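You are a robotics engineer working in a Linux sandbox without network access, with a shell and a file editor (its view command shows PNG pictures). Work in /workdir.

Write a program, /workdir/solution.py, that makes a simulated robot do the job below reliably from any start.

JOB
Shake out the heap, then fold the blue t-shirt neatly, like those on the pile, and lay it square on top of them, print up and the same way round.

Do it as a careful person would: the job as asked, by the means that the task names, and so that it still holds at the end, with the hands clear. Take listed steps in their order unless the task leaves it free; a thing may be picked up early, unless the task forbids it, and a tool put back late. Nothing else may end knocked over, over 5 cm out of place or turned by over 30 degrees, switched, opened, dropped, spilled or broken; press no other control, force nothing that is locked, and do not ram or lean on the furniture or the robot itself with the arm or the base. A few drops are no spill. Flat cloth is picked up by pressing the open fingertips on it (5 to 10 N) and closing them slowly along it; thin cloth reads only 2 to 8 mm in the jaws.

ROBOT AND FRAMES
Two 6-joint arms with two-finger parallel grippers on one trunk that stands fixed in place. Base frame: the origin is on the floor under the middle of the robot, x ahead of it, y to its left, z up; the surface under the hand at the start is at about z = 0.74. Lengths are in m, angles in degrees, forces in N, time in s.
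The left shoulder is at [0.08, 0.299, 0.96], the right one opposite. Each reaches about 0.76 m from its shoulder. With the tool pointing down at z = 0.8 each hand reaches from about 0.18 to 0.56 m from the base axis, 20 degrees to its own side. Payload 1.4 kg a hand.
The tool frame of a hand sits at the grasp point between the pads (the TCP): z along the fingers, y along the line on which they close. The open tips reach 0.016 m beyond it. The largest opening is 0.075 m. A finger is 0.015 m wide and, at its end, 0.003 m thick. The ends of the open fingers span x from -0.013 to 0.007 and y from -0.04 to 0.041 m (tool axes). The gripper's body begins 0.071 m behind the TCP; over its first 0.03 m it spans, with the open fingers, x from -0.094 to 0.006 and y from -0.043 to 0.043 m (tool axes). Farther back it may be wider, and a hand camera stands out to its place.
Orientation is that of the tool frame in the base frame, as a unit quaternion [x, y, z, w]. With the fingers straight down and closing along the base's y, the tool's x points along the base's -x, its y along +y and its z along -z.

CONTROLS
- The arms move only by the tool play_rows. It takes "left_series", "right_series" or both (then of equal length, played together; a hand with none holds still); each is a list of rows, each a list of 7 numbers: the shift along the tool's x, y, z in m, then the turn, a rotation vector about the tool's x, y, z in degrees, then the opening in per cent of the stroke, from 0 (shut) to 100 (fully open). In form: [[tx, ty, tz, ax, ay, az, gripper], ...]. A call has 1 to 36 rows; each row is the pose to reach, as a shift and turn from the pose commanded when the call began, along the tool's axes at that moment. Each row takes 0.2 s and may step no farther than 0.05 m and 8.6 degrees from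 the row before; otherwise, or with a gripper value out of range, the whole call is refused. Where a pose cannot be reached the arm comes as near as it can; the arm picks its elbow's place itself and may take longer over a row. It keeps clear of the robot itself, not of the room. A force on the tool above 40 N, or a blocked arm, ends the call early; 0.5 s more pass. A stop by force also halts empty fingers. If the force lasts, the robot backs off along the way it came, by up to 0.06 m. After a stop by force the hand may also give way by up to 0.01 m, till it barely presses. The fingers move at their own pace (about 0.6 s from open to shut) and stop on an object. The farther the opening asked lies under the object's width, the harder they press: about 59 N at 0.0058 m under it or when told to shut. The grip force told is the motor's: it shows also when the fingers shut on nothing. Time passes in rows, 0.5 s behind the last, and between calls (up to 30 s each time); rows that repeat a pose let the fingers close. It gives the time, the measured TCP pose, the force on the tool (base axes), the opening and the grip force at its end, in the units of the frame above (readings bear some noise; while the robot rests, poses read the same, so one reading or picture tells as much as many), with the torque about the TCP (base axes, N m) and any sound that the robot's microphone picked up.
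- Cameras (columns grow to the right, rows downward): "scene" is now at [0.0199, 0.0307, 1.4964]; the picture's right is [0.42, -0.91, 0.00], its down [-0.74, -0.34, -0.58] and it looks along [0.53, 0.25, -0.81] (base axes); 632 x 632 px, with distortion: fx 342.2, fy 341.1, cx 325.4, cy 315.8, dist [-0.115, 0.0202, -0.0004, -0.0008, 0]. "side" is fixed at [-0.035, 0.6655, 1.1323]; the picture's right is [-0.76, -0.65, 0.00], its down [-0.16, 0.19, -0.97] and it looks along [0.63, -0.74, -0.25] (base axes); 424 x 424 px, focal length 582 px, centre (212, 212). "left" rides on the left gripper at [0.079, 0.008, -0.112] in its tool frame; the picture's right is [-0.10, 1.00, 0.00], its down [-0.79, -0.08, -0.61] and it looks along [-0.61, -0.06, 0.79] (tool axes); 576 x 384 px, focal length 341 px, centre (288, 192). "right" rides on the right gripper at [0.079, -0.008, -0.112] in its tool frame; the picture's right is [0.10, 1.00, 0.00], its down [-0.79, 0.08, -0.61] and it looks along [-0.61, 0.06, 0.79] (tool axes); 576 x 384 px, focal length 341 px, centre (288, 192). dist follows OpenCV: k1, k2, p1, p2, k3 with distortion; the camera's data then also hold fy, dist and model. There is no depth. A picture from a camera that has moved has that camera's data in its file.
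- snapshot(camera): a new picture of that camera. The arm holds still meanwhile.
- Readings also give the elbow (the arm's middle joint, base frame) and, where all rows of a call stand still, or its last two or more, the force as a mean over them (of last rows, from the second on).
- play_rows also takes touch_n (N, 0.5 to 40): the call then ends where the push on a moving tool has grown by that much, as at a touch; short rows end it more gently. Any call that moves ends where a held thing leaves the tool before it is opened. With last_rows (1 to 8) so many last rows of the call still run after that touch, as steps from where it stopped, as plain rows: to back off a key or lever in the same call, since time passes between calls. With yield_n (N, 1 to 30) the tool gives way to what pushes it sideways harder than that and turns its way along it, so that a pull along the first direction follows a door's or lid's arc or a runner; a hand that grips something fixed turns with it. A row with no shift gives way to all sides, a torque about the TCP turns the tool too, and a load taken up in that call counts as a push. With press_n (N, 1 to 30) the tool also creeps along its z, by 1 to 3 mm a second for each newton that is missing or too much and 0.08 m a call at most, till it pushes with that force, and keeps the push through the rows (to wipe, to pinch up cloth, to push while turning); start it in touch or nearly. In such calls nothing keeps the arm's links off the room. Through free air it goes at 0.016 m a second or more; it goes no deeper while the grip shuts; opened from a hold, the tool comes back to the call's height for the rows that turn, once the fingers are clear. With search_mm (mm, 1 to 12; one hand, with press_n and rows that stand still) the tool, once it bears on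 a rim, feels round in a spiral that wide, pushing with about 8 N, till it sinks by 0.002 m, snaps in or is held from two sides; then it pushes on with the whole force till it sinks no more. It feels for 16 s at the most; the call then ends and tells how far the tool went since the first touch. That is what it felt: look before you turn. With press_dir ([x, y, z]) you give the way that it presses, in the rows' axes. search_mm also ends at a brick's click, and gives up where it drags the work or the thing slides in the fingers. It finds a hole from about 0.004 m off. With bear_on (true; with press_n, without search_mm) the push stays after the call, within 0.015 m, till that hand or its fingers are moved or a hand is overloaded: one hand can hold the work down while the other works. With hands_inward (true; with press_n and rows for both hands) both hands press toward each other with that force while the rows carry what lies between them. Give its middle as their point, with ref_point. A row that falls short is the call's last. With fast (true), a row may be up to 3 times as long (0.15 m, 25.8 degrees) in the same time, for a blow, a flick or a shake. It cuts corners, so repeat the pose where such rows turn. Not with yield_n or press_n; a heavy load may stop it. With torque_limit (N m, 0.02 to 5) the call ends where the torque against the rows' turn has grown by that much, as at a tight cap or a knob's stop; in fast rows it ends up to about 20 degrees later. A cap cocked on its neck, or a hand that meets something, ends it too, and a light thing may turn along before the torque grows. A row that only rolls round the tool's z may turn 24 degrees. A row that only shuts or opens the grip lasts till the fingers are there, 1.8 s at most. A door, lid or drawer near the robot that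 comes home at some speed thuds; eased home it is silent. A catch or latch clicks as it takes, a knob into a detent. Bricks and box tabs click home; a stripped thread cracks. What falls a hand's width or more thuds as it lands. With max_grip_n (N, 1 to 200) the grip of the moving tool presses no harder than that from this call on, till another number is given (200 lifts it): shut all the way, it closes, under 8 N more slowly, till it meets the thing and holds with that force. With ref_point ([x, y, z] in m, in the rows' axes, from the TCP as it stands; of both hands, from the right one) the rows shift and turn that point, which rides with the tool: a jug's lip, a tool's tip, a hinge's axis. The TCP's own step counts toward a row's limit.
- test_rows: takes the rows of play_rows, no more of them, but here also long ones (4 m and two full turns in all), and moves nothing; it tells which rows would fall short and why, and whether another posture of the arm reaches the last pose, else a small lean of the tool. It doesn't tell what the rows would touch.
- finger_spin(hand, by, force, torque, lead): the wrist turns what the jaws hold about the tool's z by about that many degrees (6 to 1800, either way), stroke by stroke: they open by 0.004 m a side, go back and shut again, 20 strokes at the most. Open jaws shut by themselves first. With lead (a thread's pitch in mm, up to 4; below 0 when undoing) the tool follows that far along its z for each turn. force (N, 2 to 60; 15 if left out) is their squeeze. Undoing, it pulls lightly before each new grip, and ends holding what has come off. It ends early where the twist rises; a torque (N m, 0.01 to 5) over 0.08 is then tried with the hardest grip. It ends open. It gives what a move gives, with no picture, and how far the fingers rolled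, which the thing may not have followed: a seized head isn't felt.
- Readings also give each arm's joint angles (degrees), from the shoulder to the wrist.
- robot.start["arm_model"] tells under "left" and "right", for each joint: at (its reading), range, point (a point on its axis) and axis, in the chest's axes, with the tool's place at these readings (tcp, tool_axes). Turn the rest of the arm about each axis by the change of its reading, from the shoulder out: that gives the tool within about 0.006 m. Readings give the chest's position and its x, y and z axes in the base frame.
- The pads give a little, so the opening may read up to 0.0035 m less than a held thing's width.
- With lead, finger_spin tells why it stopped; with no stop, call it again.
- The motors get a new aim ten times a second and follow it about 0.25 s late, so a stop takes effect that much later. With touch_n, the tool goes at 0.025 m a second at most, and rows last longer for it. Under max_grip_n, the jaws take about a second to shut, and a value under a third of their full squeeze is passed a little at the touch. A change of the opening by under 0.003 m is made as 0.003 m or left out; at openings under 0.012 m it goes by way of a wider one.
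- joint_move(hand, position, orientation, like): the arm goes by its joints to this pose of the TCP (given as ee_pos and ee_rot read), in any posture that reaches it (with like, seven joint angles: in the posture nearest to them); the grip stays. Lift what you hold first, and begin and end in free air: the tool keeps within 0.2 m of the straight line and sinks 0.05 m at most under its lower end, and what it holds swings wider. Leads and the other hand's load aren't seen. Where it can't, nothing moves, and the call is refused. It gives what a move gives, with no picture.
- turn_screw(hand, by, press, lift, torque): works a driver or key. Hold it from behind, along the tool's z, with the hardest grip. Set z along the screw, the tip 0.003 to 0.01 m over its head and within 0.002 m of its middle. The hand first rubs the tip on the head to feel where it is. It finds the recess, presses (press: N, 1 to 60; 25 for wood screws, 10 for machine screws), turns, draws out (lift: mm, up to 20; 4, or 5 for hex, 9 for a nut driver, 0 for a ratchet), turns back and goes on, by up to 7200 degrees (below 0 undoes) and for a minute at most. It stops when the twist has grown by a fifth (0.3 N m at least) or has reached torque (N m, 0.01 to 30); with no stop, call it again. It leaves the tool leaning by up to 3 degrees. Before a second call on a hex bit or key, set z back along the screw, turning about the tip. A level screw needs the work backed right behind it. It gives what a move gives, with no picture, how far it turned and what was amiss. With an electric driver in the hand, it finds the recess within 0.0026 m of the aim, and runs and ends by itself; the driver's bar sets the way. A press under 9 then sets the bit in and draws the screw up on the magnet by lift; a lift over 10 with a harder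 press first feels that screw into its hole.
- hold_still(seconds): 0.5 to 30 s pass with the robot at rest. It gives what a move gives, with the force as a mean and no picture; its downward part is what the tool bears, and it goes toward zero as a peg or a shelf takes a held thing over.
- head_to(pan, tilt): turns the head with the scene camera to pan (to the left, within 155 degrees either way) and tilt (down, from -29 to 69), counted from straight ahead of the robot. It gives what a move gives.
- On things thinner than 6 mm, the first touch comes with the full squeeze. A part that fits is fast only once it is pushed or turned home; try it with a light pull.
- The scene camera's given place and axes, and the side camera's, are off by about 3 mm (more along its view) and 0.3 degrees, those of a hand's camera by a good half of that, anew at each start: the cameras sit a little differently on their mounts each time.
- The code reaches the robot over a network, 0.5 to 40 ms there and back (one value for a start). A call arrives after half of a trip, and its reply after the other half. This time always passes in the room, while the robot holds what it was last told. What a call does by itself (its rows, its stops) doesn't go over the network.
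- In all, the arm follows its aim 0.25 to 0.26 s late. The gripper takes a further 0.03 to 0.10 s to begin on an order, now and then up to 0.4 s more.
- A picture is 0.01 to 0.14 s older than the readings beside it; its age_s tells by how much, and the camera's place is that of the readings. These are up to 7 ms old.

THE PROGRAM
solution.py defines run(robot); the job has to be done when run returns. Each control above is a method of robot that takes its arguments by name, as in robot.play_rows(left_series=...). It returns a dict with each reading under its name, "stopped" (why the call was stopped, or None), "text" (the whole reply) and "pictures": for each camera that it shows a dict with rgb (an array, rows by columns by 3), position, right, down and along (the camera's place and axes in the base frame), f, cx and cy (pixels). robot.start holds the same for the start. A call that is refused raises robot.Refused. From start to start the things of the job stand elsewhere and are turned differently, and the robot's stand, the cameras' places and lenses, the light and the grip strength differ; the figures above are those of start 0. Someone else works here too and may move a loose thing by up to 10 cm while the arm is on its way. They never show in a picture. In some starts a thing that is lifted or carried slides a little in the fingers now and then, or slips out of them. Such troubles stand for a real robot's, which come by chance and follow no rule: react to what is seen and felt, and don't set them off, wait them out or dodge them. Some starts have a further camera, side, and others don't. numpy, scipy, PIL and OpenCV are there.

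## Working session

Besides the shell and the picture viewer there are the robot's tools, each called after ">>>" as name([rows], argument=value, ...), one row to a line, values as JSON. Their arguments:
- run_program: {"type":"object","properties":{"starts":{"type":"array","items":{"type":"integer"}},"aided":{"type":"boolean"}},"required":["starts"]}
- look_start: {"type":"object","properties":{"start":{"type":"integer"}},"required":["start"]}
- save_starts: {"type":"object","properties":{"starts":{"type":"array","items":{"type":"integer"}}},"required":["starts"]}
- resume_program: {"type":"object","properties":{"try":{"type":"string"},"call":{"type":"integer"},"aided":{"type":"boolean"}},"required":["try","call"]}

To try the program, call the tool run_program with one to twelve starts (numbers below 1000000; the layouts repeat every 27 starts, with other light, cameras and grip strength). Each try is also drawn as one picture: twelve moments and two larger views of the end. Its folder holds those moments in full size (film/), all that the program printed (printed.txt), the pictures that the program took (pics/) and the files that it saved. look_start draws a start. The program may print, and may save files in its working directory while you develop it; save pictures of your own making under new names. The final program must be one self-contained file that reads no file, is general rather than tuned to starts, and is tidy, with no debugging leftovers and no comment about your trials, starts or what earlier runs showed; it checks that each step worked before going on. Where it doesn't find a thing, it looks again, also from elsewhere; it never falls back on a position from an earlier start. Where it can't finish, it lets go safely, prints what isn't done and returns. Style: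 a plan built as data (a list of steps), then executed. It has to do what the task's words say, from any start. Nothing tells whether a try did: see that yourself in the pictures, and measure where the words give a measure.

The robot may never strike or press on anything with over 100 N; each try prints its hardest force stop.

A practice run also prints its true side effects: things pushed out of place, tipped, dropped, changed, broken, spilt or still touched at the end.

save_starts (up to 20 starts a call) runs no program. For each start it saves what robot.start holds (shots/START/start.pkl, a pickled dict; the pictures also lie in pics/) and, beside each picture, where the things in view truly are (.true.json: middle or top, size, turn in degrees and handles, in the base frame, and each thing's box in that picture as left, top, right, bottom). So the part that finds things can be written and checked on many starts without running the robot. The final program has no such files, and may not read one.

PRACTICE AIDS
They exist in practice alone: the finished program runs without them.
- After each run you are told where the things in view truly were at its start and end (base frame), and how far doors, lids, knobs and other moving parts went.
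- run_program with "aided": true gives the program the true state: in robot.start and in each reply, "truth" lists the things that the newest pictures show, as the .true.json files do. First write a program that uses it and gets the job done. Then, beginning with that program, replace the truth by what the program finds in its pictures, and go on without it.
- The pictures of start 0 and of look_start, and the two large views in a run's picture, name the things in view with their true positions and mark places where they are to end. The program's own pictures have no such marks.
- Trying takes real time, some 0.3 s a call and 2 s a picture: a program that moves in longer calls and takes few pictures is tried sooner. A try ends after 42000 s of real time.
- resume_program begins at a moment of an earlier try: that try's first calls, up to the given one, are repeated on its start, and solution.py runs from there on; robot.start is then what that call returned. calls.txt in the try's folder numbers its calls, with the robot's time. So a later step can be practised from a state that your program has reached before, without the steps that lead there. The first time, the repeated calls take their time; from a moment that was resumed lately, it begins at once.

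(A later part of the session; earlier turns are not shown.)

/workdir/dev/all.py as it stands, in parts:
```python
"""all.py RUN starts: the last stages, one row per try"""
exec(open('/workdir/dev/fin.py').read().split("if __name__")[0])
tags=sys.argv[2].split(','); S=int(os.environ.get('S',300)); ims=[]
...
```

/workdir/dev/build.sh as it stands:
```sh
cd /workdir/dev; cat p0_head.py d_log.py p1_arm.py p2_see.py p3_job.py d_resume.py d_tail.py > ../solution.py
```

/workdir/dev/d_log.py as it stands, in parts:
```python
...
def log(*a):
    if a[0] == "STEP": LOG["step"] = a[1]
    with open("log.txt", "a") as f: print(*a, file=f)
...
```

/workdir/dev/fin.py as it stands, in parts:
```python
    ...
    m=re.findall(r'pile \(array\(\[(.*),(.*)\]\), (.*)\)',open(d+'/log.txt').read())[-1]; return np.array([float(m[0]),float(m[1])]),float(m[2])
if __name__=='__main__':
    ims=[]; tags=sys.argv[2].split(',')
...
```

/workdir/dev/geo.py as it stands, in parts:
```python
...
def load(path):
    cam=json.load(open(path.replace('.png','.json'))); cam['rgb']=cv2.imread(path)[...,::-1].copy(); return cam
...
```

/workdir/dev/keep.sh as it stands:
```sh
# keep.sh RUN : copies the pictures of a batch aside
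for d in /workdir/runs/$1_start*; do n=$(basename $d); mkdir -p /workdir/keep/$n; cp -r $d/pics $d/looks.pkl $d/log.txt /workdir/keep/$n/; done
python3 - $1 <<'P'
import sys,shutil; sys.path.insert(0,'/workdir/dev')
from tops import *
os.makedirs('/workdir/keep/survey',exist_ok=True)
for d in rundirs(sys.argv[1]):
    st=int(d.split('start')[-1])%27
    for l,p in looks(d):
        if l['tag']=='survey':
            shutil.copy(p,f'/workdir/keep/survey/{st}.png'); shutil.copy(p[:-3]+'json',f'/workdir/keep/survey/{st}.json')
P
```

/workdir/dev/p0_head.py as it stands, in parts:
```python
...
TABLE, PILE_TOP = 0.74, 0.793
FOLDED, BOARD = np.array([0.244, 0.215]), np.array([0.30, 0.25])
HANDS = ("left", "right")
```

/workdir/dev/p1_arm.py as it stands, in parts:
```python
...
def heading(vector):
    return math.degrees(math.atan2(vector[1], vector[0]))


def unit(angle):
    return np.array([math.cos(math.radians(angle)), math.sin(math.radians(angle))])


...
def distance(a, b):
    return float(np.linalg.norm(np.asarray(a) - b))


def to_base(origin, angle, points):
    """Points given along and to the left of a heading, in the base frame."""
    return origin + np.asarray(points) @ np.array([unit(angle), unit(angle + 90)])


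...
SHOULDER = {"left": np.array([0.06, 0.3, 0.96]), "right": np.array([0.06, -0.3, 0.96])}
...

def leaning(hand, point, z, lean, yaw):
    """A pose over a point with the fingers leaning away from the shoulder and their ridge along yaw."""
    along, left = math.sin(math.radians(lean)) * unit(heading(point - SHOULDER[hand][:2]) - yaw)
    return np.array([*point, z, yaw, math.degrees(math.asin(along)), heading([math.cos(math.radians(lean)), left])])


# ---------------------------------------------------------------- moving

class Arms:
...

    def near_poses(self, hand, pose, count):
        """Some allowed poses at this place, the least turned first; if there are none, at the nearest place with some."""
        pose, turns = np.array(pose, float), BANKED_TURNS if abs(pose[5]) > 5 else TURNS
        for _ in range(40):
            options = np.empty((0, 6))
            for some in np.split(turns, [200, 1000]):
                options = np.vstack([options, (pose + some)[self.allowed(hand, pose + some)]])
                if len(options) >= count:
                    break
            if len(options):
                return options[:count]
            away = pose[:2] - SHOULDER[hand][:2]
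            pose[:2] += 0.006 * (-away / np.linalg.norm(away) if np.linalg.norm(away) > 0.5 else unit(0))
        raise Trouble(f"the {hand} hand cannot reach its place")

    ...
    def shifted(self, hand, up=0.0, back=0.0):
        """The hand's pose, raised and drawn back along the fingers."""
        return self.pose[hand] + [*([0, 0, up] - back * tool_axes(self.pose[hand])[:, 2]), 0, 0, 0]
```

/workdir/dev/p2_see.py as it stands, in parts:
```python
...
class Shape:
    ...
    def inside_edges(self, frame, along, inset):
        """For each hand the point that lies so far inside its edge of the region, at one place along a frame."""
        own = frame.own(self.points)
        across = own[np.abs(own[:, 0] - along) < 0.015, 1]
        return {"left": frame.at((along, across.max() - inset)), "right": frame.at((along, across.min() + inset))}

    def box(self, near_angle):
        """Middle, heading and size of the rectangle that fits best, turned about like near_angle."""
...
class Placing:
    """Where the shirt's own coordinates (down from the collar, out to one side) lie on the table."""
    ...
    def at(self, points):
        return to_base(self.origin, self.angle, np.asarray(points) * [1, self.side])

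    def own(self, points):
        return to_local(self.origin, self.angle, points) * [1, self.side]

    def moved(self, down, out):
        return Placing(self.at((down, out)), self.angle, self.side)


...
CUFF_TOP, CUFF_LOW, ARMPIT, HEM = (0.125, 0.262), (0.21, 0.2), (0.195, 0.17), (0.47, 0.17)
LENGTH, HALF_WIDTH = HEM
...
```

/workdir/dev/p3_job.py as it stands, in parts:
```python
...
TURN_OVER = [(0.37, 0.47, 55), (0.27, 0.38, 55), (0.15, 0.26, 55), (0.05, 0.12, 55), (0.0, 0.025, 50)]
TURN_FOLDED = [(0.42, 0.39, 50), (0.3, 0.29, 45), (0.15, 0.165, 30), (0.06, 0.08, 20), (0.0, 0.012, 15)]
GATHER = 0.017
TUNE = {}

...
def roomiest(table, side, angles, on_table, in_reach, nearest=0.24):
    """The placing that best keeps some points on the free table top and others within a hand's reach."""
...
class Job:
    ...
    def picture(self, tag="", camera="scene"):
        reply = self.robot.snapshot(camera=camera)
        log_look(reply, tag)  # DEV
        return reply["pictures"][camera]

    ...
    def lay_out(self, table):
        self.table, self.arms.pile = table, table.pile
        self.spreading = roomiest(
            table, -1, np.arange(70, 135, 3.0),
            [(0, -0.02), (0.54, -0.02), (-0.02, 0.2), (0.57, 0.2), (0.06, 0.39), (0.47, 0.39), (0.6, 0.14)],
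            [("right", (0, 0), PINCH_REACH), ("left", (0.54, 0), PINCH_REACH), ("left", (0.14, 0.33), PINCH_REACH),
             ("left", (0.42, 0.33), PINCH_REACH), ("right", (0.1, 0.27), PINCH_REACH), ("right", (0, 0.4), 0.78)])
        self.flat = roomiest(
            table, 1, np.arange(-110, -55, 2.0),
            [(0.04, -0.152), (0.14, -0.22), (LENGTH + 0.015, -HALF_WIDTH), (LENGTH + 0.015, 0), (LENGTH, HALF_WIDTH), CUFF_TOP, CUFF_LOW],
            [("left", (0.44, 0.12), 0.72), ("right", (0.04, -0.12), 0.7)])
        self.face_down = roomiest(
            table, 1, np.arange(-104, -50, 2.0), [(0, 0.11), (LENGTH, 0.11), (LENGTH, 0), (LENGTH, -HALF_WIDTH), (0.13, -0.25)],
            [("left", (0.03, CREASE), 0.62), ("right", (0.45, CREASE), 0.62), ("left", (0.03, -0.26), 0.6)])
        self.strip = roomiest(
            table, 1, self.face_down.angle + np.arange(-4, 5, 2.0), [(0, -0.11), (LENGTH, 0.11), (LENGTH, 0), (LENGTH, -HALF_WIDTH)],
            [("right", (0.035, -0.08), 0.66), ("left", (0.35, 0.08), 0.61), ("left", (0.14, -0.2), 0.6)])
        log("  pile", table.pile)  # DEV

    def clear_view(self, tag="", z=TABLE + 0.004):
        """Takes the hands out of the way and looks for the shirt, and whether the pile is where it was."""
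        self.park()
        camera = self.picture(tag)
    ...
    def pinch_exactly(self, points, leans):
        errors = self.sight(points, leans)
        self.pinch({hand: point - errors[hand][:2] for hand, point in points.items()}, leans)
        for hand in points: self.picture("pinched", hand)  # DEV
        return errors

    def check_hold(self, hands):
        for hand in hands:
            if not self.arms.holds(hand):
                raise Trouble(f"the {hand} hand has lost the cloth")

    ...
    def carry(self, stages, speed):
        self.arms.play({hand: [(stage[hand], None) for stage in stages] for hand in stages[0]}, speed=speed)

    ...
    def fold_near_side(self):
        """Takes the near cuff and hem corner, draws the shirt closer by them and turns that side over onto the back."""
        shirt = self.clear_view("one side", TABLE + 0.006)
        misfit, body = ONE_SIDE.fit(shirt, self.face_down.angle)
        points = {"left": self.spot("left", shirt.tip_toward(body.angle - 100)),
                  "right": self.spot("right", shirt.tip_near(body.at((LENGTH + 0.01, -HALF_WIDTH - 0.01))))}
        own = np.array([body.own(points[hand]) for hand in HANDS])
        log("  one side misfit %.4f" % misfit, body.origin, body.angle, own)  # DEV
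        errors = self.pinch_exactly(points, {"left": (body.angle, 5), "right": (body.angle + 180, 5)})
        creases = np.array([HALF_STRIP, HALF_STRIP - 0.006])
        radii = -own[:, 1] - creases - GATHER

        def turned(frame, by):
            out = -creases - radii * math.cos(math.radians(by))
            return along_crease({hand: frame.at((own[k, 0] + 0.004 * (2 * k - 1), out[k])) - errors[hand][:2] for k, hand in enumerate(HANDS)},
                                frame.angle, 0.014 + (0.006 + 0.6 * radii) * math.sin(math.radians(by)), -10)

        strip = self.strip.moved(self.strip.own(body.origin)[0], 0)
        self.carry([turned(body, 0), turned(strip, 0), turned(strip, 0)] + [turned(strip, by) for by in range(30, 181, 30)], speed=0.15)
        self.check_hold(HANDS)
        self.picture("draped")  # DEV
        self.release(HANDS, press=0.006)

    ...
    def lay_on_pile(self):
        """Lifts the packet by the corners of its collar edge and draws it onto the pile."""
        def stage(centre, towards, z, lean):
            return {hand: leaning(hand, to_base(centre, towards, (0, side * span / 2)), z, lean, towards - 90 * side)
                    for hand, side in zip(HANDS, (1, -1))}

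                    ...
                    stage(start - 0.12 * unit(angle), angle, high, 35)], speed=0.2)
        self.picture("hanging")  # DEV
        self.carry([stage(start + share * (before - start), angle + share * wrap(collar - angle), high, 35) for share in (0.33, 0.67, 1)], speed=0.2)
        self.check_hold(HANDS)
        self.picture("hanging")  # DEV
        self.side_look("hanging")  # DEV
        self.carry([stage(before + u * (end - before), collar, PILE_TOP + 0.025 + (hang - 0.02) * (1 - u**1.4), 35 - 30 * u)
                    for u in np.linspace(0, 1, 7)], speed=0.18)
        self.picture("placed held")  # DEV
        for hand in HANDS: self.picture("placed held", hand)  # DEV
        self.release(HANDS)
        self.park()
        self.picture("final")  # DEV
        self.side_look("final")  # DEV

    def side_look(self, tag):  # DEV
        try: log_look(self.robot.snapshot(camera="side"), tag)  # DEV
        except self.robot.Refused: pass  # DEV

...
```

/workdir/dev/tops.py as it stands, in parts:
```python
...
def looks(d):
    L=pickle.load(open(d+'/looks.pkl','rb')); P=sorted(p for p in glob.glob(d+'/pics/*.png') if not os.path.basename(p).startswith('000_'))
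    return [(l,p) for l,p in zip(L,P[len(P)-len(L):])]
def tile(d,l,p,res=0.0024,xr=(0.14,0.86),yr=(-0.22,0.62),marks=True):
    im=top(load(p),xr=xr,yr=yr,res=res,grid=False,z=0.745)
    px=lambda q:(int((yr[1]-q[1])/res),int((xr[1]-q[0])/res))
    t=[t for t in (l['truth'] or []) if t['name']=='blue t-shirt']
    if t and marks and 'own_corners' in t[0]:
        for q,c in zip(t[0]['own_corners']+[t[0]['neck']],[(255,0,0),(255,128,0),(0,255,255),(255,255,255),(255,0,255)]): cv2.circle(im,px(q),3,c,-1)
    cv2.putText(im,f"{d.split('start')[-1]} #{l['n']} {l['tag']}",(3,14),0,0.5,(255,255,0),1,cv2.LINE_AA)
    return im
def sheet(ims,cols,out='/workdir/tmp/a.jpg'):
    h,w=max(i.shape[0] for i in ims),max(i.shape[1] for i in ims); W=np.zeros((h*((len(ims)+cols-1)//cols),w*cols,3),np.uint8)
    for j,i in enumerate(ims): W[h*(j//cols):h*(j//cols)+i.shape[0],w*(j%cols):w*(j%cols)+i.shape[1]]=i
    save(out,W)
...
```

```bash
cd /workdir && python3 - <<'E'
import re
p='dev/p1_arm.py'; s=open(p).read()
a=s.index('def leaning('); b=s.index('# ---------------------------------------------------------------- moving')
s=s[:a]+s[b:]
s=s.replace('''    def near_poses(self''','''    def leaning(self, hand, point, z, yaw):
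        """A pose over a point with the fingers' ridge along yaw, leaning away from the shoulder little more than it must."""
        lean = np.radians(np.arange(2, 88, 2.0))
        along, left = np.outer(unit(heading(point - SHOULDER[hand][:2]) - yaw), np.sin(lean))
        poses = np.column_stack([np.tile([*point, z, yaw], (len(lean), 1)), np.degrees([np.arcsin(along), np.arctan2(left, np.cos(lean))]).T])
        allowed = poses[self.allowed(hand, poses)]
        return allowed[:3][-1] if len(allowed) else poses[-12]

    def near_poses(self''')
open(p,'w').write(s)
p='dev/p3_job.py'; s=open(p).read()
a=s.index('        self.face_down = roomiest('); b=s.index('        log("  pile", table.pile)')
s=s[:a]+'''        self.strip = roomiest(
            table, 1, np.arange(-100, -40, 2.0),
            [(0, -0.11), (LENGTH - 0.01, 0.17), (LENGTH - 0.01, 0.08), (LENGTH - 0.01, 0), (LENGTH - 0.01, -0.1), (0.13, -0.16)],
            [("right", (0.035, -0.08), 0.655), ("left", (0.36, 0.075), 0.59), ("left", (0.14, -0.195), 0.6)])
        cuffs = [self.strip.at((0.13, out - CUFF_TOP[1])) for out in DRAWS]
        cramped = sum(cuff[0] < 0.23 or table.top_depth(cuff) < 0.015 for cuff in cuffs[:-1])
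        self.face_down = self.strip.moved(0, DRAWS[cramped])
'''+s[b:]
s=s.replace('GATHER = 0.017\n','GATHER, DRAWS = 0.017, np.arange(0.04, 0.125, 0.01)\n')
s=s.replace('''        strip = self.strip.moved(self.strip.own(body.origin)[0], 0)
''','''        strip = self.strip.moved(self.strip.own(body.origin)[0] / 2, 0)
''')
a=s.index('        def stage(centre, towards, z, lean):'); b=s.index('        self.picture("placed held")')
s=s[:a]+'''        def stage(centre, towards, z):
            return {hand: arms.leaning(hand, to_base(centre, towards, (0, side * span / 2)), z, yaws[hand] + towards - angle)
                    for hand, side in zip(HANDS, (1, -1))}

        arms, shirt = self.arms, self.clear_view("packet", TABLE + 0.014)
        middle, angle, size = shirt.box(self.strip.angle)
        packet = Placing(middle, angle)
        fold, top = np.percentile(packet.own(shirt.outline)[:, 0], [8, 90])
        points = shirt.inside_edges(packet, top - 0.03, 0.018)
        span = distance(*points.values())
        log("  packet", middle, angle, size, fold, top, points)  # DEV
        self.pinch_exactly(points, {"left": (angle + 5, 20), "right": (angle + 35, 5)})
        yaws = {hand: arms.pose[hand][3] for hand in HANDS}
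        (pile, collar), hang, start = self.table.pile, top - fold - 0.035, sum(points.values()) / 2
        end = to_base(pile, collar, (FOLDED[0] / 2 - 0.035, 0))
        before, high = end - (hang + 0.02) * unit(collar), PILE_TOP + hang + 0.03
        self.carry([{hand: arms.shifted(hand, up=0.05) for hand in HANDS}, stage(start - 0.06 * unit(angle), angle, TABLE + 0.15),
                    stage(start - 0.12 * unit(angle), angle, high)], speed=0.2)
        self.picture("hanging")  # DEV
        self.side_look("hanging")  # DEV
        self.carry([stage(start + share * (before - start), angle + share * (collar - angle), high) for share in (0.33, 0.67, 1)], speed=0.2)
        self.check_hold(HANDS)
        self.picture("hanging")  # DEV
        self.side_look("hanging")  # DEV
        self.carry([stage(before + u * (end - before), collar, PILE_TOP + 0.025 + (hang - 0.02) * (1 - u**1.4))
                    for u in np.linspace(0, 1, 7)], speed=0.18)
'''+s[b:]
open(p,'w').write(s)
E
sh dev/build.sh; python3 dev/mock2.py 0,1,2,3,4,5,6,7,8,10,11,13 | sed 's/ cpu[0-9.]*//g; s/[0-9]* survey ok 2s d0 a6 g35 |//'
```

```text
 0 far ok 14s d0 a48 g35 | 0 near ok 14s d0 a12 g35 | 0 half ok 16s d0 a17 g35 | 0 pile ok 20s d0 a6 g34 | down [0.45 0.39] -66.0 strip [0.37 0.35] -66.0 pile [ 0.49 -0.31] 4
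 1 far ok 14s d54 a57 g35 | 1 near ok 17s d0 a72 g35 | 1 half ok 16s d0 a30 g35 | 1 pile ok 20s d0 a18 g35 | down [0.34 0.4 ] -44.0 strip [0.31 0.37] -44.0 pile [ 0.44 -0.31] -14
 2 far ok 14s d54 a57 g35 | 2 near ok 17s d0 a72 g35 | 2 half ok 16s d0 a30 g35 | 2 pile ok 20s d0 a18 g35 | down [0.34 0.4 ] -44.0 strip [0.31 0.37] -44.0 pile [ 0.43 -0.32] -23
3 survey ok 2s d0 a0 g35 | 3 far ok 15s d0 a74 g35 | 3 near ok 14s d0 a12 g35 | 3 half ok 16s d0 a17 g35 | 3 pile ok 20s d0 a6 g35 | down [0.43 0.4 ] -62.0 strip [0.36 0.36] -62.0 pile [ 0.48 -0.27] 11
 4 far ok 14s d54 a57 g35 | 4 near ok 17s d0 a72 g35 | 4 half ok 16s d0 a30 g35 | 4 pile ok 20s d0 a18 g35 | down [0.34 0.4 ] -44.0 strip [0.31 0.37] -44.0 pile [ 0.39 -0.33] 0
 5 far ok 14s d54 a56 g35 | 5 near ok 21s d0 a74 g35 | 5 half ok 18s d147 a63 g35 | 5 pile ok 20s d0 a18 g35 | down [0.33 0.39] -42.0 strip [0.3  0.36] -42.0 pile [ 0.4  -0.29] 0
6 survey ok 2s d0 a9 g35 | 6 far ok 14s d54 a60 g35 | 6 near ok 21s d0 a74 g35 | 6 half ok 18s d147 a63 g35 | 6 pile ok 20s d0 a18 g35 | down [0.33 0.39] -42.0 strip [0.3  0.36] -42.0 pile [ 0.44 -0.33] -18
7 survey ok 2s d0 a0 g35 | 7 far ok 14s d0 a74 g35 | 7 near ok 14s d0 a6 g35 | 7 half ok 15s d0 a23 g35 | 7 pile ok 21s d0 a6 g35 | down [0.47 0.39] -68.0 strip [0.38 0.35] -68.0 pile [ 0.48 -0.27] 11
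 8 far ok 16s d72 a57 g35 | 8 near ok 19s d0 a75 g35 | 8 half ok 18s d153 a68 g35 | 8 pile ok 22s d0 a22 g35 | down [0.33 0.4 ] -42.0 strip [0.3  0.37] -42.0 pile [ 0.7  -0.13] 34
10 survey ok 2s d0 a0 g35 | 10 far ok 14s d54 a60 g35 | 10 near ok 21s d0 a74 g35 | 10 half ok 18s d147 a63 g35 | 10 pile ok 20s d0 a18 g35 | down [0.33 0.39] -42.0 strip [0.3  0.36] -42.0 pile [ 0.4 -0.3] -3
11 survey ok 2s d0 a0 g35 | 11 far ok 14s d48 a56 g35 | 11 near ok 15s d0 a70 g35 | 11 half ok 16s d0 a30 g35 | 11 pile ok 20s d0 a15 g35 | down [0.34 0.39] -44.0 strip [0.31 0.36] -44.0 pile [ 0.44 -0.29] 8
 13 far ok 14s d60 a57 g35 | 13 near ok 18s d0 a75 g35 | 13 half ok 18s d153 a68 g35 | 13 pile ok 21s d30 a19 g35 | down [0.33 0.4 ] -42.0 strip [0.3  0.37] -42.0 pile [ 0.73 -0.14] 45
```

```bash
cd /workdir && python3 - <<'E'
p='dev/p3_job.py'; s=open(p).read()
s=s.replace('''[("right", (0.035, -0.08), 0.655), ("left", (0.36, 0.075), 0.59), ("left", (0.14, -0.195), 0.6)])''','''[("right", (0.035, -0.08), 0.66), ("right", (0.45, 0.16), 0.69), ("left", (0.36, 0.075), 0.61), ("left", (0.14, -0.195), 0.6)])''')
s=s.replace('''TURN_FOLDED = [(0.42, 0.39, 50), (0.3, 0.29, 45), (0.15, 0.165, 30), (0.06, 0.08, 20), (0.0, 0.012, 15)]''','''TURN_FOLDED = [(0.4, 0.385, 15), (0.3, 0.29, 15), (0.15, 0.165, 15), (0.06, 0.08, 15), (0.0, 0.012, 15)]''')
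open(p,'w').write(s)
E
sh dev/build.sh; python3 dev/mock2.py 0,1,2,3,4,5,6,7,8,10,11,13 | sed 's/ cpu[0-9.]*//g; s/survey ok 2s d0 a[0-9] g35 |//; s/ g35//g'; grep station tmp/mock/log.txt | awk 'NR%3==0'
```

```text
0  0 far ok 14s d0 a47 | 0 near ok 13s d0 a0 | 0 half ok 15s d0 a18 | 0 pile ok 21s d0 a8 | down [0.49 0.35] -76.0 strip [0.41 0.33] -76.0 pile [ 0.49 -0.31] 4
1  1 far ok 13s d0 a46 | 1 near ok 13s d0 a6 | 1 half ok 15s d0 a18 | 1 pile ok 20s d0 a8 | down [0.46 0.34] -76.0 strip [0.41 0.33] -76.0 pile [ 0.44 -0.31] -14
2  2 far ok 13s d0 a46 | 2 near ok 13s d0 a6 | 2 half ok 15s d0 a18 | 2 pile ok 20s d0 a8 | down [0.46 0.34] -76.0 strip [0.41 0.33] -76.0 pile [ 0.43 -0.32] -23
3  3 far ok 14s d0 a74 | 3 near ok 14s d0 a6 | 3 half ok 15s d0 a18 | 3 pile ok 21s d0 a8 | down [0.48 0.36] -74.0 strip [0.4  0.34] -74.0 pile [ 0.48 -0.27] 11
4  4 far ok 14s d0 a52 | 4 near ok 14s d0 a6 | 4 half ok 15s d0 a18 | 4 pile ok 21s d0 a10 g34 | down [0.47 0.33] -80.0 strip [0.42 0.32] -80.0 pile [ 0.39 -0.33] 0
5  5 far ok 13s d0 a46 | 5 near ok 14s d0 a8 | 5 half ok 15s d0 a18 | 5 pile ok 20s d0 a8 | down [0.45 0.35] -74.0 strip [0.4  0.34] -74.0 pile [ 0.4  -0.29] 0
6  6 far ok 13s d0 a46 | 6 near ok 13s d0 a6 | 6 half ok 15s d0 a18 | 6 pile ok 20s d0 a8 | down [0.46 0.34] -76.0 strip [0.41 0.33] -76.0 pile [ 0.44 -0.33] -18
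7  7 far ok 14s d0 a74 | 7 near ok 14s d0 a6 | 7 half ok 15s d0 a19 | 7 pile ok 21s d0 a8 | down [0.49 0.37] -74.0 strip [0.4  0.34] -74.0 pile [ 0.48 -0.27] 11
8  8 far ok 15s d12 a69 | 8 near ok 14s d0 a15 | 8 half ok 16s d6 a19 | 8 pile ok 22s d0 a25 | down [0.43 0.41] -68.0 strip [0.36 0.38] -68.0 pile [ 0.7  -0.13] 34
10  10 far ok 13s d0 a46 | 10 near ok 13s d0 a6 | 10 half ok 15s d0 a18 | 10 pile ok 20s d0 a8 | down [0.46 0.34] -76.0 strip [0.41 0.33] -76.0 pile [ 0.4 -0.3] -3
11  11 far ok 13s d0 a46 | 11 near ok 14s d0 a8 | 11 half ok 15s d0 a18 | 11 pile ok 21s d0 a8 | down [0.45 0.35] -74.0 strip [0.4  0.34] -74.0 pile [ 0.44 -0.29] 8
13  13 far ok 15s d12 a46 | 13 near ok 14s d0 a10 | 13 half ok 15s d6 a22 | 13 pile ok 22s d30 a15 | down [0.43 0.39] -68.0 strip [0.36 0.37] -68.0 pile [ 0.73 -0.14] 45
  station 0.41200000000000014 0.3280000000000005 -76.0 [0.05  0.11  0.072 0.059 0.042 0.037 0.019 0.103 0.032 0.436 0.015 0.332 0.35  0.017]
  station 0.41200000000000014 0.3280000000000005 -76.0 [0.096 0.119 0.116 0.078 0.031 0.079 0.019 0.103 0.032 0.436 0.015 0.332 0.35  0.017]
  station 0.41200000000000014 0.3280000000000005 -76.0 [0.098 0.114 0.138 0.092 0.033 0.083 0.019 0.103 0.032 0.436 0.015 0.332 0.35  0.017]
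  station 0.40400000000000014 0.3360000000000005 -74.0 [0.047 0.11  0.038 0.027 0.018 0.035 0.017 0.097 0.021 0.442 0.019 0.335 0.352 0.015]
  station 0.42000000000000015 0.3200000000000005 -80.0 [0.101 0.134 0.092 0.07  0.051 0.076 0.02  0.107 0.06  0.416 0.019 0.316 0.355 0.012]
  station 0.40400000000000014 0.3360000000000005 -74.0 [0.095 0.109 0.098 0.053 0.025 0.083 0.017 0.097 0.021 0.442 0.019 0.335 0.352 0.015]
  station 0.41200000000000014 0.3280000000000005 -76.0 [0.1   0.113 0.138 0.095 0.042 0.083 0.019 0.103 0.032 0.436 0.015 0.332 0.35  0.017]
  station 0.40400000000000014 0.3440000000000005 -74.0 [0.039 0.117 0.045 0.032 0.023 0.028 0.01  0.097 0.018 0.442 0.023 0.335 0.357 0.015]
  station 0.3560000000000001 0.37600000000000056 -68.0 [ 0.069 -0.002  0.015  0.031  0.039  0.071  0.003  0.055 -0.001  0.433  0.059  0.32   0.39  -0.012]
  station 0.41200000000000014 0.3280000000000005 -76.0 [0.1   0.117 0.089 0.055 0.026 0.083 0.019 0.103 0.032 0.436 0.015 0.332 0.35  0.017]
  station 0.40400000000000014 0.3360000000000005 -74.0 [0.087 0.111 0.069 0.037 0.023 0.077 0.017 0.097 0.021 0.442 0.019 0.335 0.352 0.015]
  station 0.3640000000000001 0.36800000000000055 -68.0 [ 0.071 -0.004  0.031  0.062  0.035  0.073  0.008  0.063 -0.004  0.441  0.049  0.328  0.379 -0.004]
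```

>>> resume_program(try="017_start0", call=50, aided=true)

```text
start 0: the program ran to its end; ended at 176 s after 62 calls; force stops 0; side effects: none; picture: runs/021_start0/film.png
truly, at the start (base frame, m): blue t-shirt middle [0.52, 0.261, 0.775], its own corners (two of the hem, then the upper outer ends) [[0.525, 0.341, 0.742], [0.543, 0.266, 0.741], [0.422, 0.244, 0.741], [0.593, 0.322, 0.743]], the middle of its top edge [0.467, 0.17, 0.741], 17% lying open; folded blue t-shirt middle [0.491, -0.302, 0.783], turned -86.0 degrees; folded blue t-shirt middle [0.485, -0.297, 0.762], turned -89.0 degrees
truly, at the end (base frame, m): blue t-shirt middle [0.421, -0.221, 0.78], its own corners (two of the hem, then the upper outer ends) [[0.604, -0.248, 0.799], [0.588, -0.408, 0.793], [0.296, -0.269, 0.774], [0.331, -0.161, 0.75]], the middle of its top edge [0.348, -0.082, 0.742], 46% lying open; folded blue t-shirt middle [0.491, -0.302, 0.783], turned -86.0 degrees; folded blue t-shirt middle [0.485, -0.297, 0.762], turned -89.0 degrees; shirt board middle [0.481, -0.301, 0.746], turned -87.0 degrees
```

```bash
cd /workdir && sh dev/keep.sh 021; S=400 C=4 python3 dev/all.py 021 "flat,draping,one side,draped,strip,packet,hanging,placed held,final" 0; grep -v "^      \|grips" runs/021_start0/log.txt | cut -c1-260 | grep -v "^  #[0-9]* t="
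```

```text
STEP find the table and the pile t 96.6
  #1 joint_move 97.3
  #2 joint_move 98.1
  #4 LOOK survey {'centre': [0.475, 0.085, 0.745], 'top_z': 0.769, 'own_corners': [[0.352, -0.163, 0.742], [0.633, -0.11, 0.759], [0.633, 0.254, 0.761], [0.242, 0.195, 0.707]], 'lies_open': 0.85, 'neck': [0.482, 0.3, 0.742]}
  station 0.31600000000000006 -0.07199999999999984 88.0 [0.041 0.06  0.078 0.088 0.15  0.129 0.052 0.332 0.076 0.353 0.095 0.036 0.411 0.073 0.42  0.057 0.349 0.09  0.476]
  station 0.3880000000000001 0.4160000000000006 -56.0 [0.029 0.033 0.096 0.189 0.061 0.124 0.18  0.022 0.494 0.035 0.071]
  station 0.41200000000000014 0.3280000000000005 -76.0 [0.05  0.11  0.072 0.059 0.042 0.037 0.019 0.103 0.032 0.436 0.015 0.332 0.35  0.017]
  pile (array([ 0.491, -0.309]), 4.3010984667900125)
  #5 LOOK flat {'centre': [0.475, 0.085, 0.745], 'top_z': 0.769, 'own_corners': [[0.352, -0.163, 0.742], [0.633, -0.11, 0.759], [0.633, 0.254, 0.761], [0.242, 0.195, 0.707]], 'lies_open': 0.85, 'neck': [0.482, 0.3, 0.742]}
  flat misfit 0.0045 area 0.161 sun 0.0060 [0.451 0.3  ] -85.0 [0.173 0.013]
STEP fold its far side in t 98.1
  collar match 0.77 turn -6
  #7 LOOK sight {'centre': [0.475, 0.085, 0.745], 'top_z': 0.769, 'own_corners': [[0.352, -0.163, 0.742], [0.633, -0.11, 0.759], [0.633, 0.254, 0.761], [0.242, 0.195, 0.707]], 'lies_open': 0.85, 'neck': [0.482, 0.3, 0.742]}
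  located [ 5.  2. -1.] [ 0.2  1.6 -2.1] cost 178 [547, 39, 3]
  #8 LOOK sight {'centre': [0.475, 0.085, 0.745], 'top_z': 0.769, 'own_corners': [[0.352, -0.163, 0.742], [0.633, -0.11, 0.759], [0.633, 0.254, 0.761], [0.242, 0.195, 0.707]], 'lies_open': 0.85, 'neck': [0.482, 0.3, 0.742]}
  located [ -6. -14.  -5.] [-1.   2.4 -3.6] cost 368 [122, 0, 225]
  #10 LOOK pinched {'centre': [0.475, 0.087, 0.745], 'top_z': 0.77, 'own_corners': [[0.357, -0.176, 0.742], [0.635, -0.117, 0.755], [0.631, 0.257, 0.759], [0.24, 0.206, 0.726]], 'lies_open': 0.83, 'neck': [0.472, 0.301, 0.742]}
  #11 LOOK pinched {'centre': [0.475, 0.087, 0.745], 'top_z': 0.77, 'own_corners': [[0.357, -0.176, 0.742], [0.635, -0.117, 0.755], [0.631, 0.257, 0.759], [0.24, 0.206, 0.726]], 'lies_open': 0.83, 'neck': [0.472, 0.301, 0.742]}
  #13 LOOK draping {'centre': [0.245, 0.067, 1.002], 'top_z': 1.149, 'own_corners': [[0.312, -0.179, 1.049], [0.357, -0.146, 0.862], [0.252, 0.19, 0.784], [0.178, 0.194, 0.984]], 'lies_open': 0.17, 'neck': [0.212, 0.269, 1.046]}
STEP fold its near side in t 113.6
  #17 LOOK one side {'centre': [0.518, 0.137, 0.746], 'top_z': 0.769, 'own_corners': [[0.617, -0.098, 0.754], [0.458, -0.135, 0.743], [0.281, 0.205, 0.741], [0.449, 0.26, 0.75]], 'lies_open': 0.69, 'neck': [0.506, 0.355, 0.742]}
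  one side misfit 0.0032 [0.495 0.354] -77.25 [[ 0.111 -0.223]
 [ 0.451 -0.128]]
  #19 LOOK sight {'centre': [0.518, 0.137, 0.746], 'top_z': 0.769, 'own_corners': [[0.617, -0.098, 0.754], [0.458, -0.135, 0.743], [0.281, 0.205, 0.741], [0.449, 0.26, 0.75]], 'lies_open': 0.69, 'neck': [0.506, 0.355, 0.742]}
  located [6. 4. 3.] [ 0.5 -2.5 -0.6] cost 43 [156]
  #20 LOOK sight {'centre': [0.518, 0.137, 0.746], 'top_z': 0.769, 'own_corners': [[0.617, -0.098, 0.754], [0.458, -0.135, 0.743], [0.281, 0.205, 0.741], [0.449, 0.26, 0.75]], 'lies_open': 0.69, 'neck': [0.506, 0.355, 0.742]}
  located [ -4. -14.  -3.] [-2.6  2.4 -3.1] cost 21 [194]
  #22 LOOK pinched {'centre': [0.513, 0.136, 0.745], 'top_z': 0.767, 'own_corners': [[0.616, -0.099, 0.755], [0.472, -0.129, 0.741], [0.296, 0.208, 0.74], [0.442, 0.256, 0.75]], 'lies_open': 0.69, 'neck': [0.495, 0.353, 0.742]}
  #23 LOOK pinched {'centre': [0.513, 0.136, 0.745], 'top_z': 0.767, 'own_corners': [[0.616, -0.099, 0.755], [0.472, -0.129, 0.741], [0.296, 0.208, 0.74], [0.442, 0.256, 0.75]], 'lies_open': 0.69, 'neck': [0.495, 0.353, 0.742]}
  #25 LOOK draped {'centre': [0.473, 0.114, 0.748], 'top_z': 0.778, 'own_corners': [[0.555, -0.126, 0.756], [0.435, -0.143, 0.756], [0.417, 0.227, 0.756], [0.388, 0.235, 0.745]], 'lies_open': 0.56, 'neck': [0.443, 0.33, 0.742]}
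STEP fold it in half t 132.6
  #28 LOOK strip {'centre': [0.472, 0.114, 0.747], 'top_z': 0.773, 'own_corners': [[0.555, -0.126, 0.756], [0.409, -0.153, 0.758], [0.421, 0.218, 0.763], [0.388, 0.234, 0.745]], 'lies_open': 0.58, 'neck': [0.443, 0.33, 0.742]}
  strip [0.477 0.096] -79.0 [0.476 0.231] -0.23515752186433272 0.2368834922948438 {'left': array([0.529, 0.321]), 'right': array([0.347, 0.286])} {'left': array([ 0.613, -0.099]), 'right': array([ 0.424, -0.135])} {'left': array([0.585, 0.022]), 'right': array
  #30 LOOK sight {'centre': [0.472, 0.114, 0.747], 'top_z': 0.773, 'own_corners': [[0.555, -0.126, 0.756], [0.409, -0.153, 0.758], [0.421, 0.218, 0.763], [0.388, 0.234, 0.745]], 'lies_open': 0.58, 'neck': [0.443, 0.33, 0.742]}
  located [ 14.  -3. -11.] [0.5 3.2 0.5] cost 114 [374]
  #31 LOOK sight {'centre': [0.472, 0.114, 0.747], 'top_z': 0.773, 'own_corners': [[0.555, -0.126, 0.756], [0.409, -0.153, 0.758], [0.421, 0.218, 0.763], [0.388, 0.234, 0.745]], 'lies_open': 0.58, 'neck': [0.443, 0.33, 0.742]}
  located [  9. -17. -10.] [-2.4  2.2 -3.5] cost 23 [295]
  #33 LOOK sight {'centre': [0.472, 0.114, 0.747], 'top_z': 0.773, 'own_corners': [[0.555, -0.126, 0.756], [0.409, -0.153, 0.758], [0.421, 0.218, 0.763], [0.388, 0.234, 0.745]], 'lies_open': 0.58, 'neck': [0.443, 0.33, 0.742]}
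  located [ 6. -0. -9.] [2.1 0.6 0.3] cost 23 [191]
  #34 LOOK sight {'centre': [0.472, 0.114, 0.747], 'top_z': 0.773, 'own_corners': [[0.555, -0.126, 0.756], [0.409, -0.153, 0.758], [0.421, 0.218, 0.763], [0.388, 0.234, 0.745]], 'lies_open': 0.58, 'neck': [0.443, 0.33, 0.742]}
  located [  8. -20. -18.] [-4.1  0.3  0.6] cost 11 [96]
  #36 LOOK pinched {'centre': [0.469, 0.129, 0.746], 'top_z': 0.768, 'own_corners': [[0.54, -0.115, 0.756], [0.396, -0.133, 0.762], [0.437, 0.246, 0.767], [0.389, 0.255, 0.745]], 'lies_open': 0.56, 'neck': [0.451, 0.344, 0.744]}
  #37 LOOK pinched {'centre': [0.469, 0.129, 0.746], 'top_z': 0.768, 'own_corners': [[0.54, -0.115, 0.756], [0.396, -0.133, 0.762], [0.437, 0.246, 0.767], [0.389, 0.255, 0.745]], 'lies_open': 0.56, 'neck': [0.451, 0.344, 0.744]}
  #39 LOOK draped {'centre': [0.491, 0.071, 0.752], 'top_z': 0.794, 'own_corners': [[0.577, -0.032, 0.756], [0.432, -0.081, 0.753], [0.407, 0.034, 0.753], [0.441, 0.034, 0.756]], 'lies_open': 0.32, 'neck': [0.482, 0.025, 0.772]}
STEP lay it on the pile t 149.6
  #42 LOOK packet {'centre': [0.491, 0.07, 0.751], 'top_z': 0.777, 'own_corners': [[0.579, -0.032, 0.756], [0.43, -0.083, 0.753], [0.406, 0.035, 0.754], [0.44, 0.034, 0.757]], 'lies_open': 0.33, 'neck': [0.501, -0.041, 0.746]}
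  packet [0.493 0.059] -71.5 [0.237 0.264] -0.11668430833238484 0.1166423734647589 {'left': array([0.63 , 0.013]), 'right': array([ 0.435, -0.052])}
  #44 LOOK sight {'centre': [0.491, 0.07, 0.751], 'top_z': 0.777, 'own_corners': [[0.579, -0.032, 0.756], [0.43, -0.083, 0.753], [0.406, 0.035, 0.754], [0.44, 0.034, 0.757]], 'lies_open': 0.33, 'neck': [0.501, -0.041, 0.746]}
  located [  9. -21.  -9.] [ 7. -4.  2.] cost 69 [196, 0]
  #45 LOOK sight {'centre': [0.491, 0.07, 0.751], 'top_z': 0.777, 'own_corners': [[0.579, -0.032, 0.756], [0.43, -0.083, 0.753], [0.406, 0.035, 0.754], [0.44, 0.034, 0.757]], 'lies_open': 0.33, 'neck': [0.501, -0.041, 0.746]}
  located [  2. -11.  -2.] [-0.8  2.7 -3.4] cost 102 [213, 41]
  #47 LOOK pinched {'centre': [0.496, 0.067, 0.75], 'top_z': 0.777, 'own_corners': [[0.585, -0.033, 0.754], [0.454, -0.067, 0.747], [0.408, 0.035, 0.754], [0.442, 0.032, 0.757]], 'lies_open': 0.32, 'neck': [0.503, -0.044, 0.746]}
  #48 LOOK pinched {'centre': [0.496, 0.067, 0.75], 'top_z': 0.777, 'own_corners': [[0.585, -0.033, 0.754], [0.454, -0.067, 0.747], [0.408, 0.035, 0.754], [0.442, 0.032, 0.757]], 'lies_open': 0.32, 'neck': [0.503, -0.044, 0.746]}
  #50 LOOK hanging {'centre': [0.502, 0.101, 0.899], 'top_z': 1.019, 'own_corners': [[0.573, 0.045, 0.972], [0.422, 0.031, 0.991], [0.413, 0.064, 0.865], [0.447, 0.066, 0.892]], 'lies_open': 0.15, 'neck': [0.472, 0.048, 0.972]}
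  #51 LOOK hanging {'centre': [0.502, 0.102, 0.895], 'top_z': 1.02, 'own_corners': [[0.573, 0.046, 0.974], [0.421, 0.03, 0.99], [0.413, 0.066, 0.849], [0.447, 0.069, 0.886]], 'lies_open': 0.16, 'neck': [0.468, 0.055, 0.972]}
  #53 LOOK hanging {'centre': [0.365, -0.222, 0.84], 'top_z': 1.033, 'own_corners': [[0.408, -0.256, 0.971], [0.388, -0.403, 1.011], [0.277, -0.254, 0.779], [0.331, -0.16, 0.75]], 'lies_open': 0.28, 'neck': [0.348, -0.08, 0.742]}
  #54 LOOK hanging {'centre': [0.366, -0.222, 0.84], 'top_z': 1.033, 'own_corners': [[0.408, -0.256, 0.97], [0.388, -0.403, 1.011], [0.277, -0.253, 0.779], [0.331, -0.16, 0.75]], 'lies_open': 0.28, 'neck': [0.348, -0.08, 0.742]}
  #56 LOOK placed held {'centre': [0.421, -0.221, 0.781], 'top_z': 0.838, 'own_corners': [[0.6, -0.249, 0.795], [0.587, -0.391, 0.816], [0.296, -0.264, 0.78], [0.331, -0.161, 0.75]], 'lies_open': 0.44, 'neck': [0.348, -0.082, 0.742]}
  #57 LOOK placed held {'centre': [0.421, -0.222, 0.781], 'top_z': 0.838, 'own_corners': [[0.6, -0.249, 0.795], [0.587, -0.391, 0.816], [0.297, -0.265, 0.781], [0.332, -0.161, 0.75]], 'lies_open': 0.44, 'neck': [0.348, -0.082, 0.742]}
  #58 LOOK placed held {'centre': [0.421, -0.222, 0.781], 'top_z': 0.838, 'own_corners': [[0.601, -0.249, 0.795], [0.588, -0.391, 0.816], [0.297, -0.265, 0.781], [0.331, -0.161, 0.75]], 'lies_open': 0.44, 'neck': [0.348, -0.082, 0.742]}
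  #61 LOOK final {'centre': [0.421, -0.221, 0.78], 'top_z': 0.83, 'own_corners': [[0.604, -0.248, 0.799], [0.588, -0.408, 0.793], [0.296, -0.269, 0.774], [0.331, -0.161, 0.75]], 'lies_open': 0.46, 'neck': [0.348, -0.082, 0.742]}
  #62 LOOK final {'centre': [0.421, -0.221, 0.78], 'top_z': 0.83, 'own_corners': [[0.604, -0.248, 0.799], [0.588, -0.408, 0.793], [0.296, -0.269, 0.774], [0.331, -0.161, 0.75]], 'lies_open': 0.46, 'neck': [0.348, -0.082, 0.742]}
END 175.7
```

View /workdir/tmp/a.jpg

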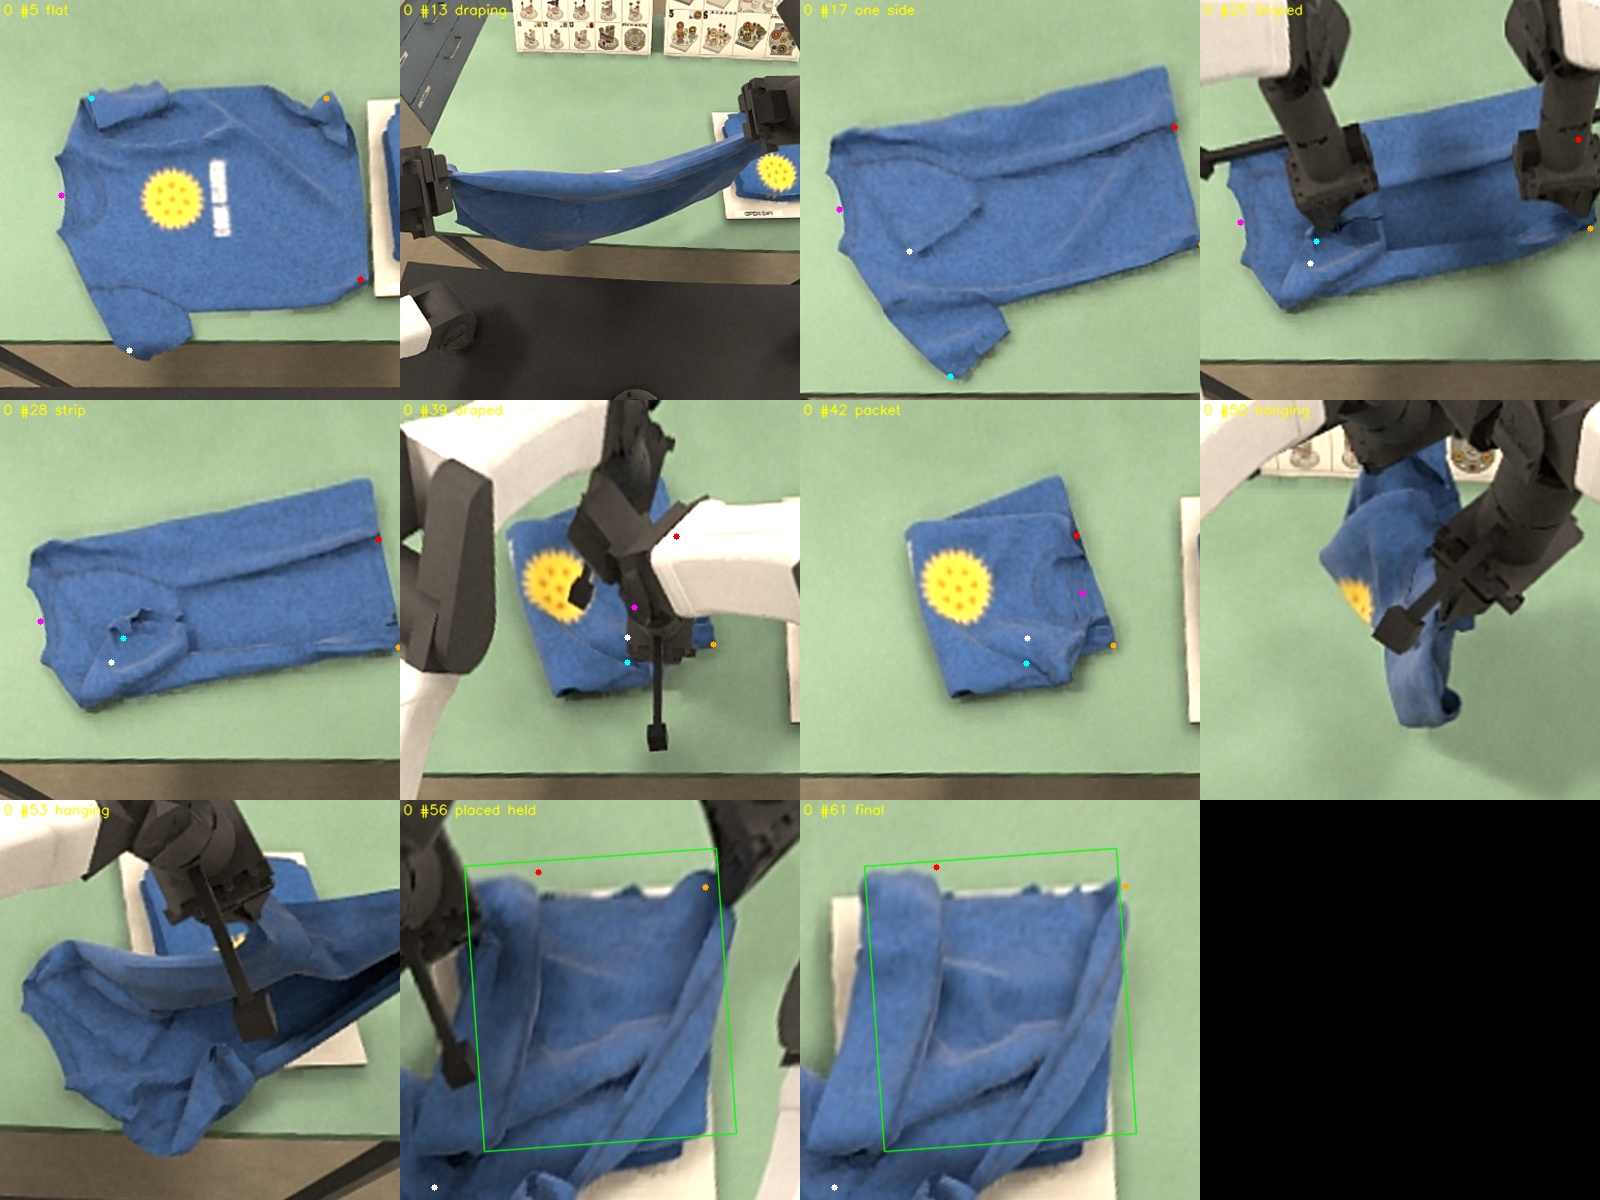

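```bash
cd /workdir && cat dev/fin.py | head -40; python3 - <<'E'
exec(open('/workdir/dev/fin.py').read().split("if __name__")[0])
d='/workdir/runs/021_start0'; ims=[]
for l,p in looks(d):
    if l['n'] in (30,31,33,34,36,37,44,45,47,48,51,57):
        im=load(p)['rgb']; im=cv2.resize(im,(480,320),interpolation=cv2.INTER_AREA) if im.shape[1]>500 else np.pad(cv2.resize(im,(320,320)),((0,0),(0,160),(0,0)))
        im=np.clip(im*1.35,0,255).astype(np.uint8); cv2.putText(im,f"#{l['n']} {l['tag']} {p.split('_')[-1]}",(3,14),0,0.5,(255,255,0),1,cv2.LINE_AA); ims.append(im)
sheet(ims,3)
E
grep -A2 "^  #\(21\|24\|35\|38\|46\|49\|52\|55\) t=" runs/021_start0/log.txt | grep -v "^--"
```

```text
"""fin.py RUN starts : zoomed strip / hanging / final views"""
exec(open('/workdir/dev/lab.py').read())
def crop(cam,c,half=0.22,size=330):
    u=project(cam,np.array(c)); d=(np.array(c)-cam['position'])@cam['along']; r=half*cam['f']/d
    M=np.array([[size/2/r,0,size/2-u[0]*size/2/r],[0,size/2/r,size/2-u[1]*size/2/r]])
    return cv2.warpAffine(cam['rgb'],M,(size,size),flags=cv2.INTER_CUBIC),M
def pile_truth(d):
    for l,p in looks(d):
        for t in l['truth'] or []:
            if t['name']=='folded blue t-shirt' and t['centre'][2]>0.775: return np.array(t['centre'][:2]),(t['yaw']+180)%180-90
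    m=re.findall(r'pile \(array\(\[(.*),(.*)\]\), (.*)\)',open(d+'/log.txt').read())[-1]; return np.array([float(m[0]),float(m[1])]),float(m[2])
if __name__=='__main__':
    ims=[]; tags=sys.argv[2].split(',')
    for s in sys.argv[3:]:
        d=f'/workdir/runs/{sys.argv[1]}_start{s}'; P=pile_truth(d)
        for tag in tags:
            for l,p in looks(d):
                if l['tag']!=tag or 'scene' not in p: continue
                cam=load(p); t=[t for t in (l['truth'] or []) if t['name']=='blue t-shirt']
                c=[*P[0],0.8] if tag in('final','placed held') else t[0]['centre'] if t else (np.array(l['r']['left_ee_pos'])+l['r']['right_ee_pos'])/2-[0,0,0.1] if tag=='hanging' else [0.45,0.1,0.75]
                im,M=crop(cam,c,0.3 if tag in('strip','flat') else 0.21)
                im=np.clip(im*1.35,0,255).astype(np.uint8)
                px=lambda Q:(project(cam,np.array(Q))@M[:,:2].T+M[:,2]).round().astype(np.int32)
                if tag=='final':
                    R=to_base(*P,np.array([[1,1],[1,-1],[-1,-1],[-1,1]])*FOLDED/2); cv2.polylines(im,[px(np.c_[R,[0.805]*4])],True,(0,255,0),1,cv2.LINE_AA)
                if t:
                    for q,c in zip(t[0]['own_corners']+[t[0]['neck']],[(255,0,0),(255,128,0),(0,255,255),(255,255,255),(255,0,255)]): cv2.circle(im,tuple(map(int,px(q))),2,c,-1)
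                cv2.putText(im,f"{s} #{l['n']} {tag}",(3,14),0,0.5,(255,255,0),1,cv2.LINE_AA); ims.append(im)
    sheet(ims,min(len(ims),6 if len(tags)!=4 else 4))
  #21 t=126.6 real=129 rows=7
      l [0.293 0.193 0.728] y-77 t5 b0 err=[ 4  2 11] F=[-1  2 11] w=4.0
      r [ 0.47  -0.102  0.726] y103 t5 b0 err=[11  4 18] F=[2 1 6] w=2.6
  #24 t=130.8 real=162 rows=18
      l [0.432 0.222 0.754] y-76 t5 b-10 err=[-9 -4  5] F=[-8  1  1] w=3.7
      r [ 0.445 -0.117  0.754] y104 t5 b10 err=[0 1 5] F=[-10  -4   2] w=2.4
  #35 t=143.0 real=218 rows=7 gap=0.052
      l [0.518 0.321 0.725] y-19 t8 b0 err=[ 5 -1 18] F=[ 0 -1  6] w=4.2
      r [0.332 0.291 0.713] y56 t38 b0 err=[18 21 52] F=[-2 -5  8] w=2.4
  #38 t=148.0 real=273 rows=21 gap=0.034
      l [0.563 0.03  0.765] y-19 t25 b0 err=[-9  7  2] F=[-12   8   0] w=3.7
      r [0.391 0.001 0.765] y-4 t25 b0 err=[ 5  3 12] F=[-1  2  2] w=2.2
  #46 t=161.5 real=368 rows=7
      l [0.61  0.04  0.716] y-60 t32 b0 err=[11 -4 31] F=[0 0 5] w=5.5
      r [ 0.43  -0.043  0.726] y-36 t5 b0 err=[11  6 21] F=[-1 -2  7] w=2.2
  #49 t=164.1 real=395 rows=10 gap=0.041
      l [0.592 0.127 1.021] y-60 t28 b30 err=[  3 -12 -18] F=[ 0  0 -3] w=5.3
      r [0.397 0.062 1.021] y-36 t3 b24 err=[  8  -3 -18] F=[ 1 -2 -3] w=2.2
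  #52 t=168.4 real=427 rows=18
      l [ 0.353 -0.216  1.021] y15 t9 b-41 err=[ 2  4 -7] F=[ 5 -7  4] w=3.1
      r [ 0.368 -0.421  1.021] y39 t6 b-11 err=[ 3  5 -4] F=[ 6 -1  4] w=2.2
  #55 t=171.7 real=455 rows=13
      l [ 0.571 -0.2    0.818] y15 t25 b-52 err=[-13   7  -9] F=[-12  10   1] w=3.1
      r [ 0.586 -0.405  0.818] y39 t10 b-12 err=[-10  -2   5] F=[-10   1  -1] w=2.2
```

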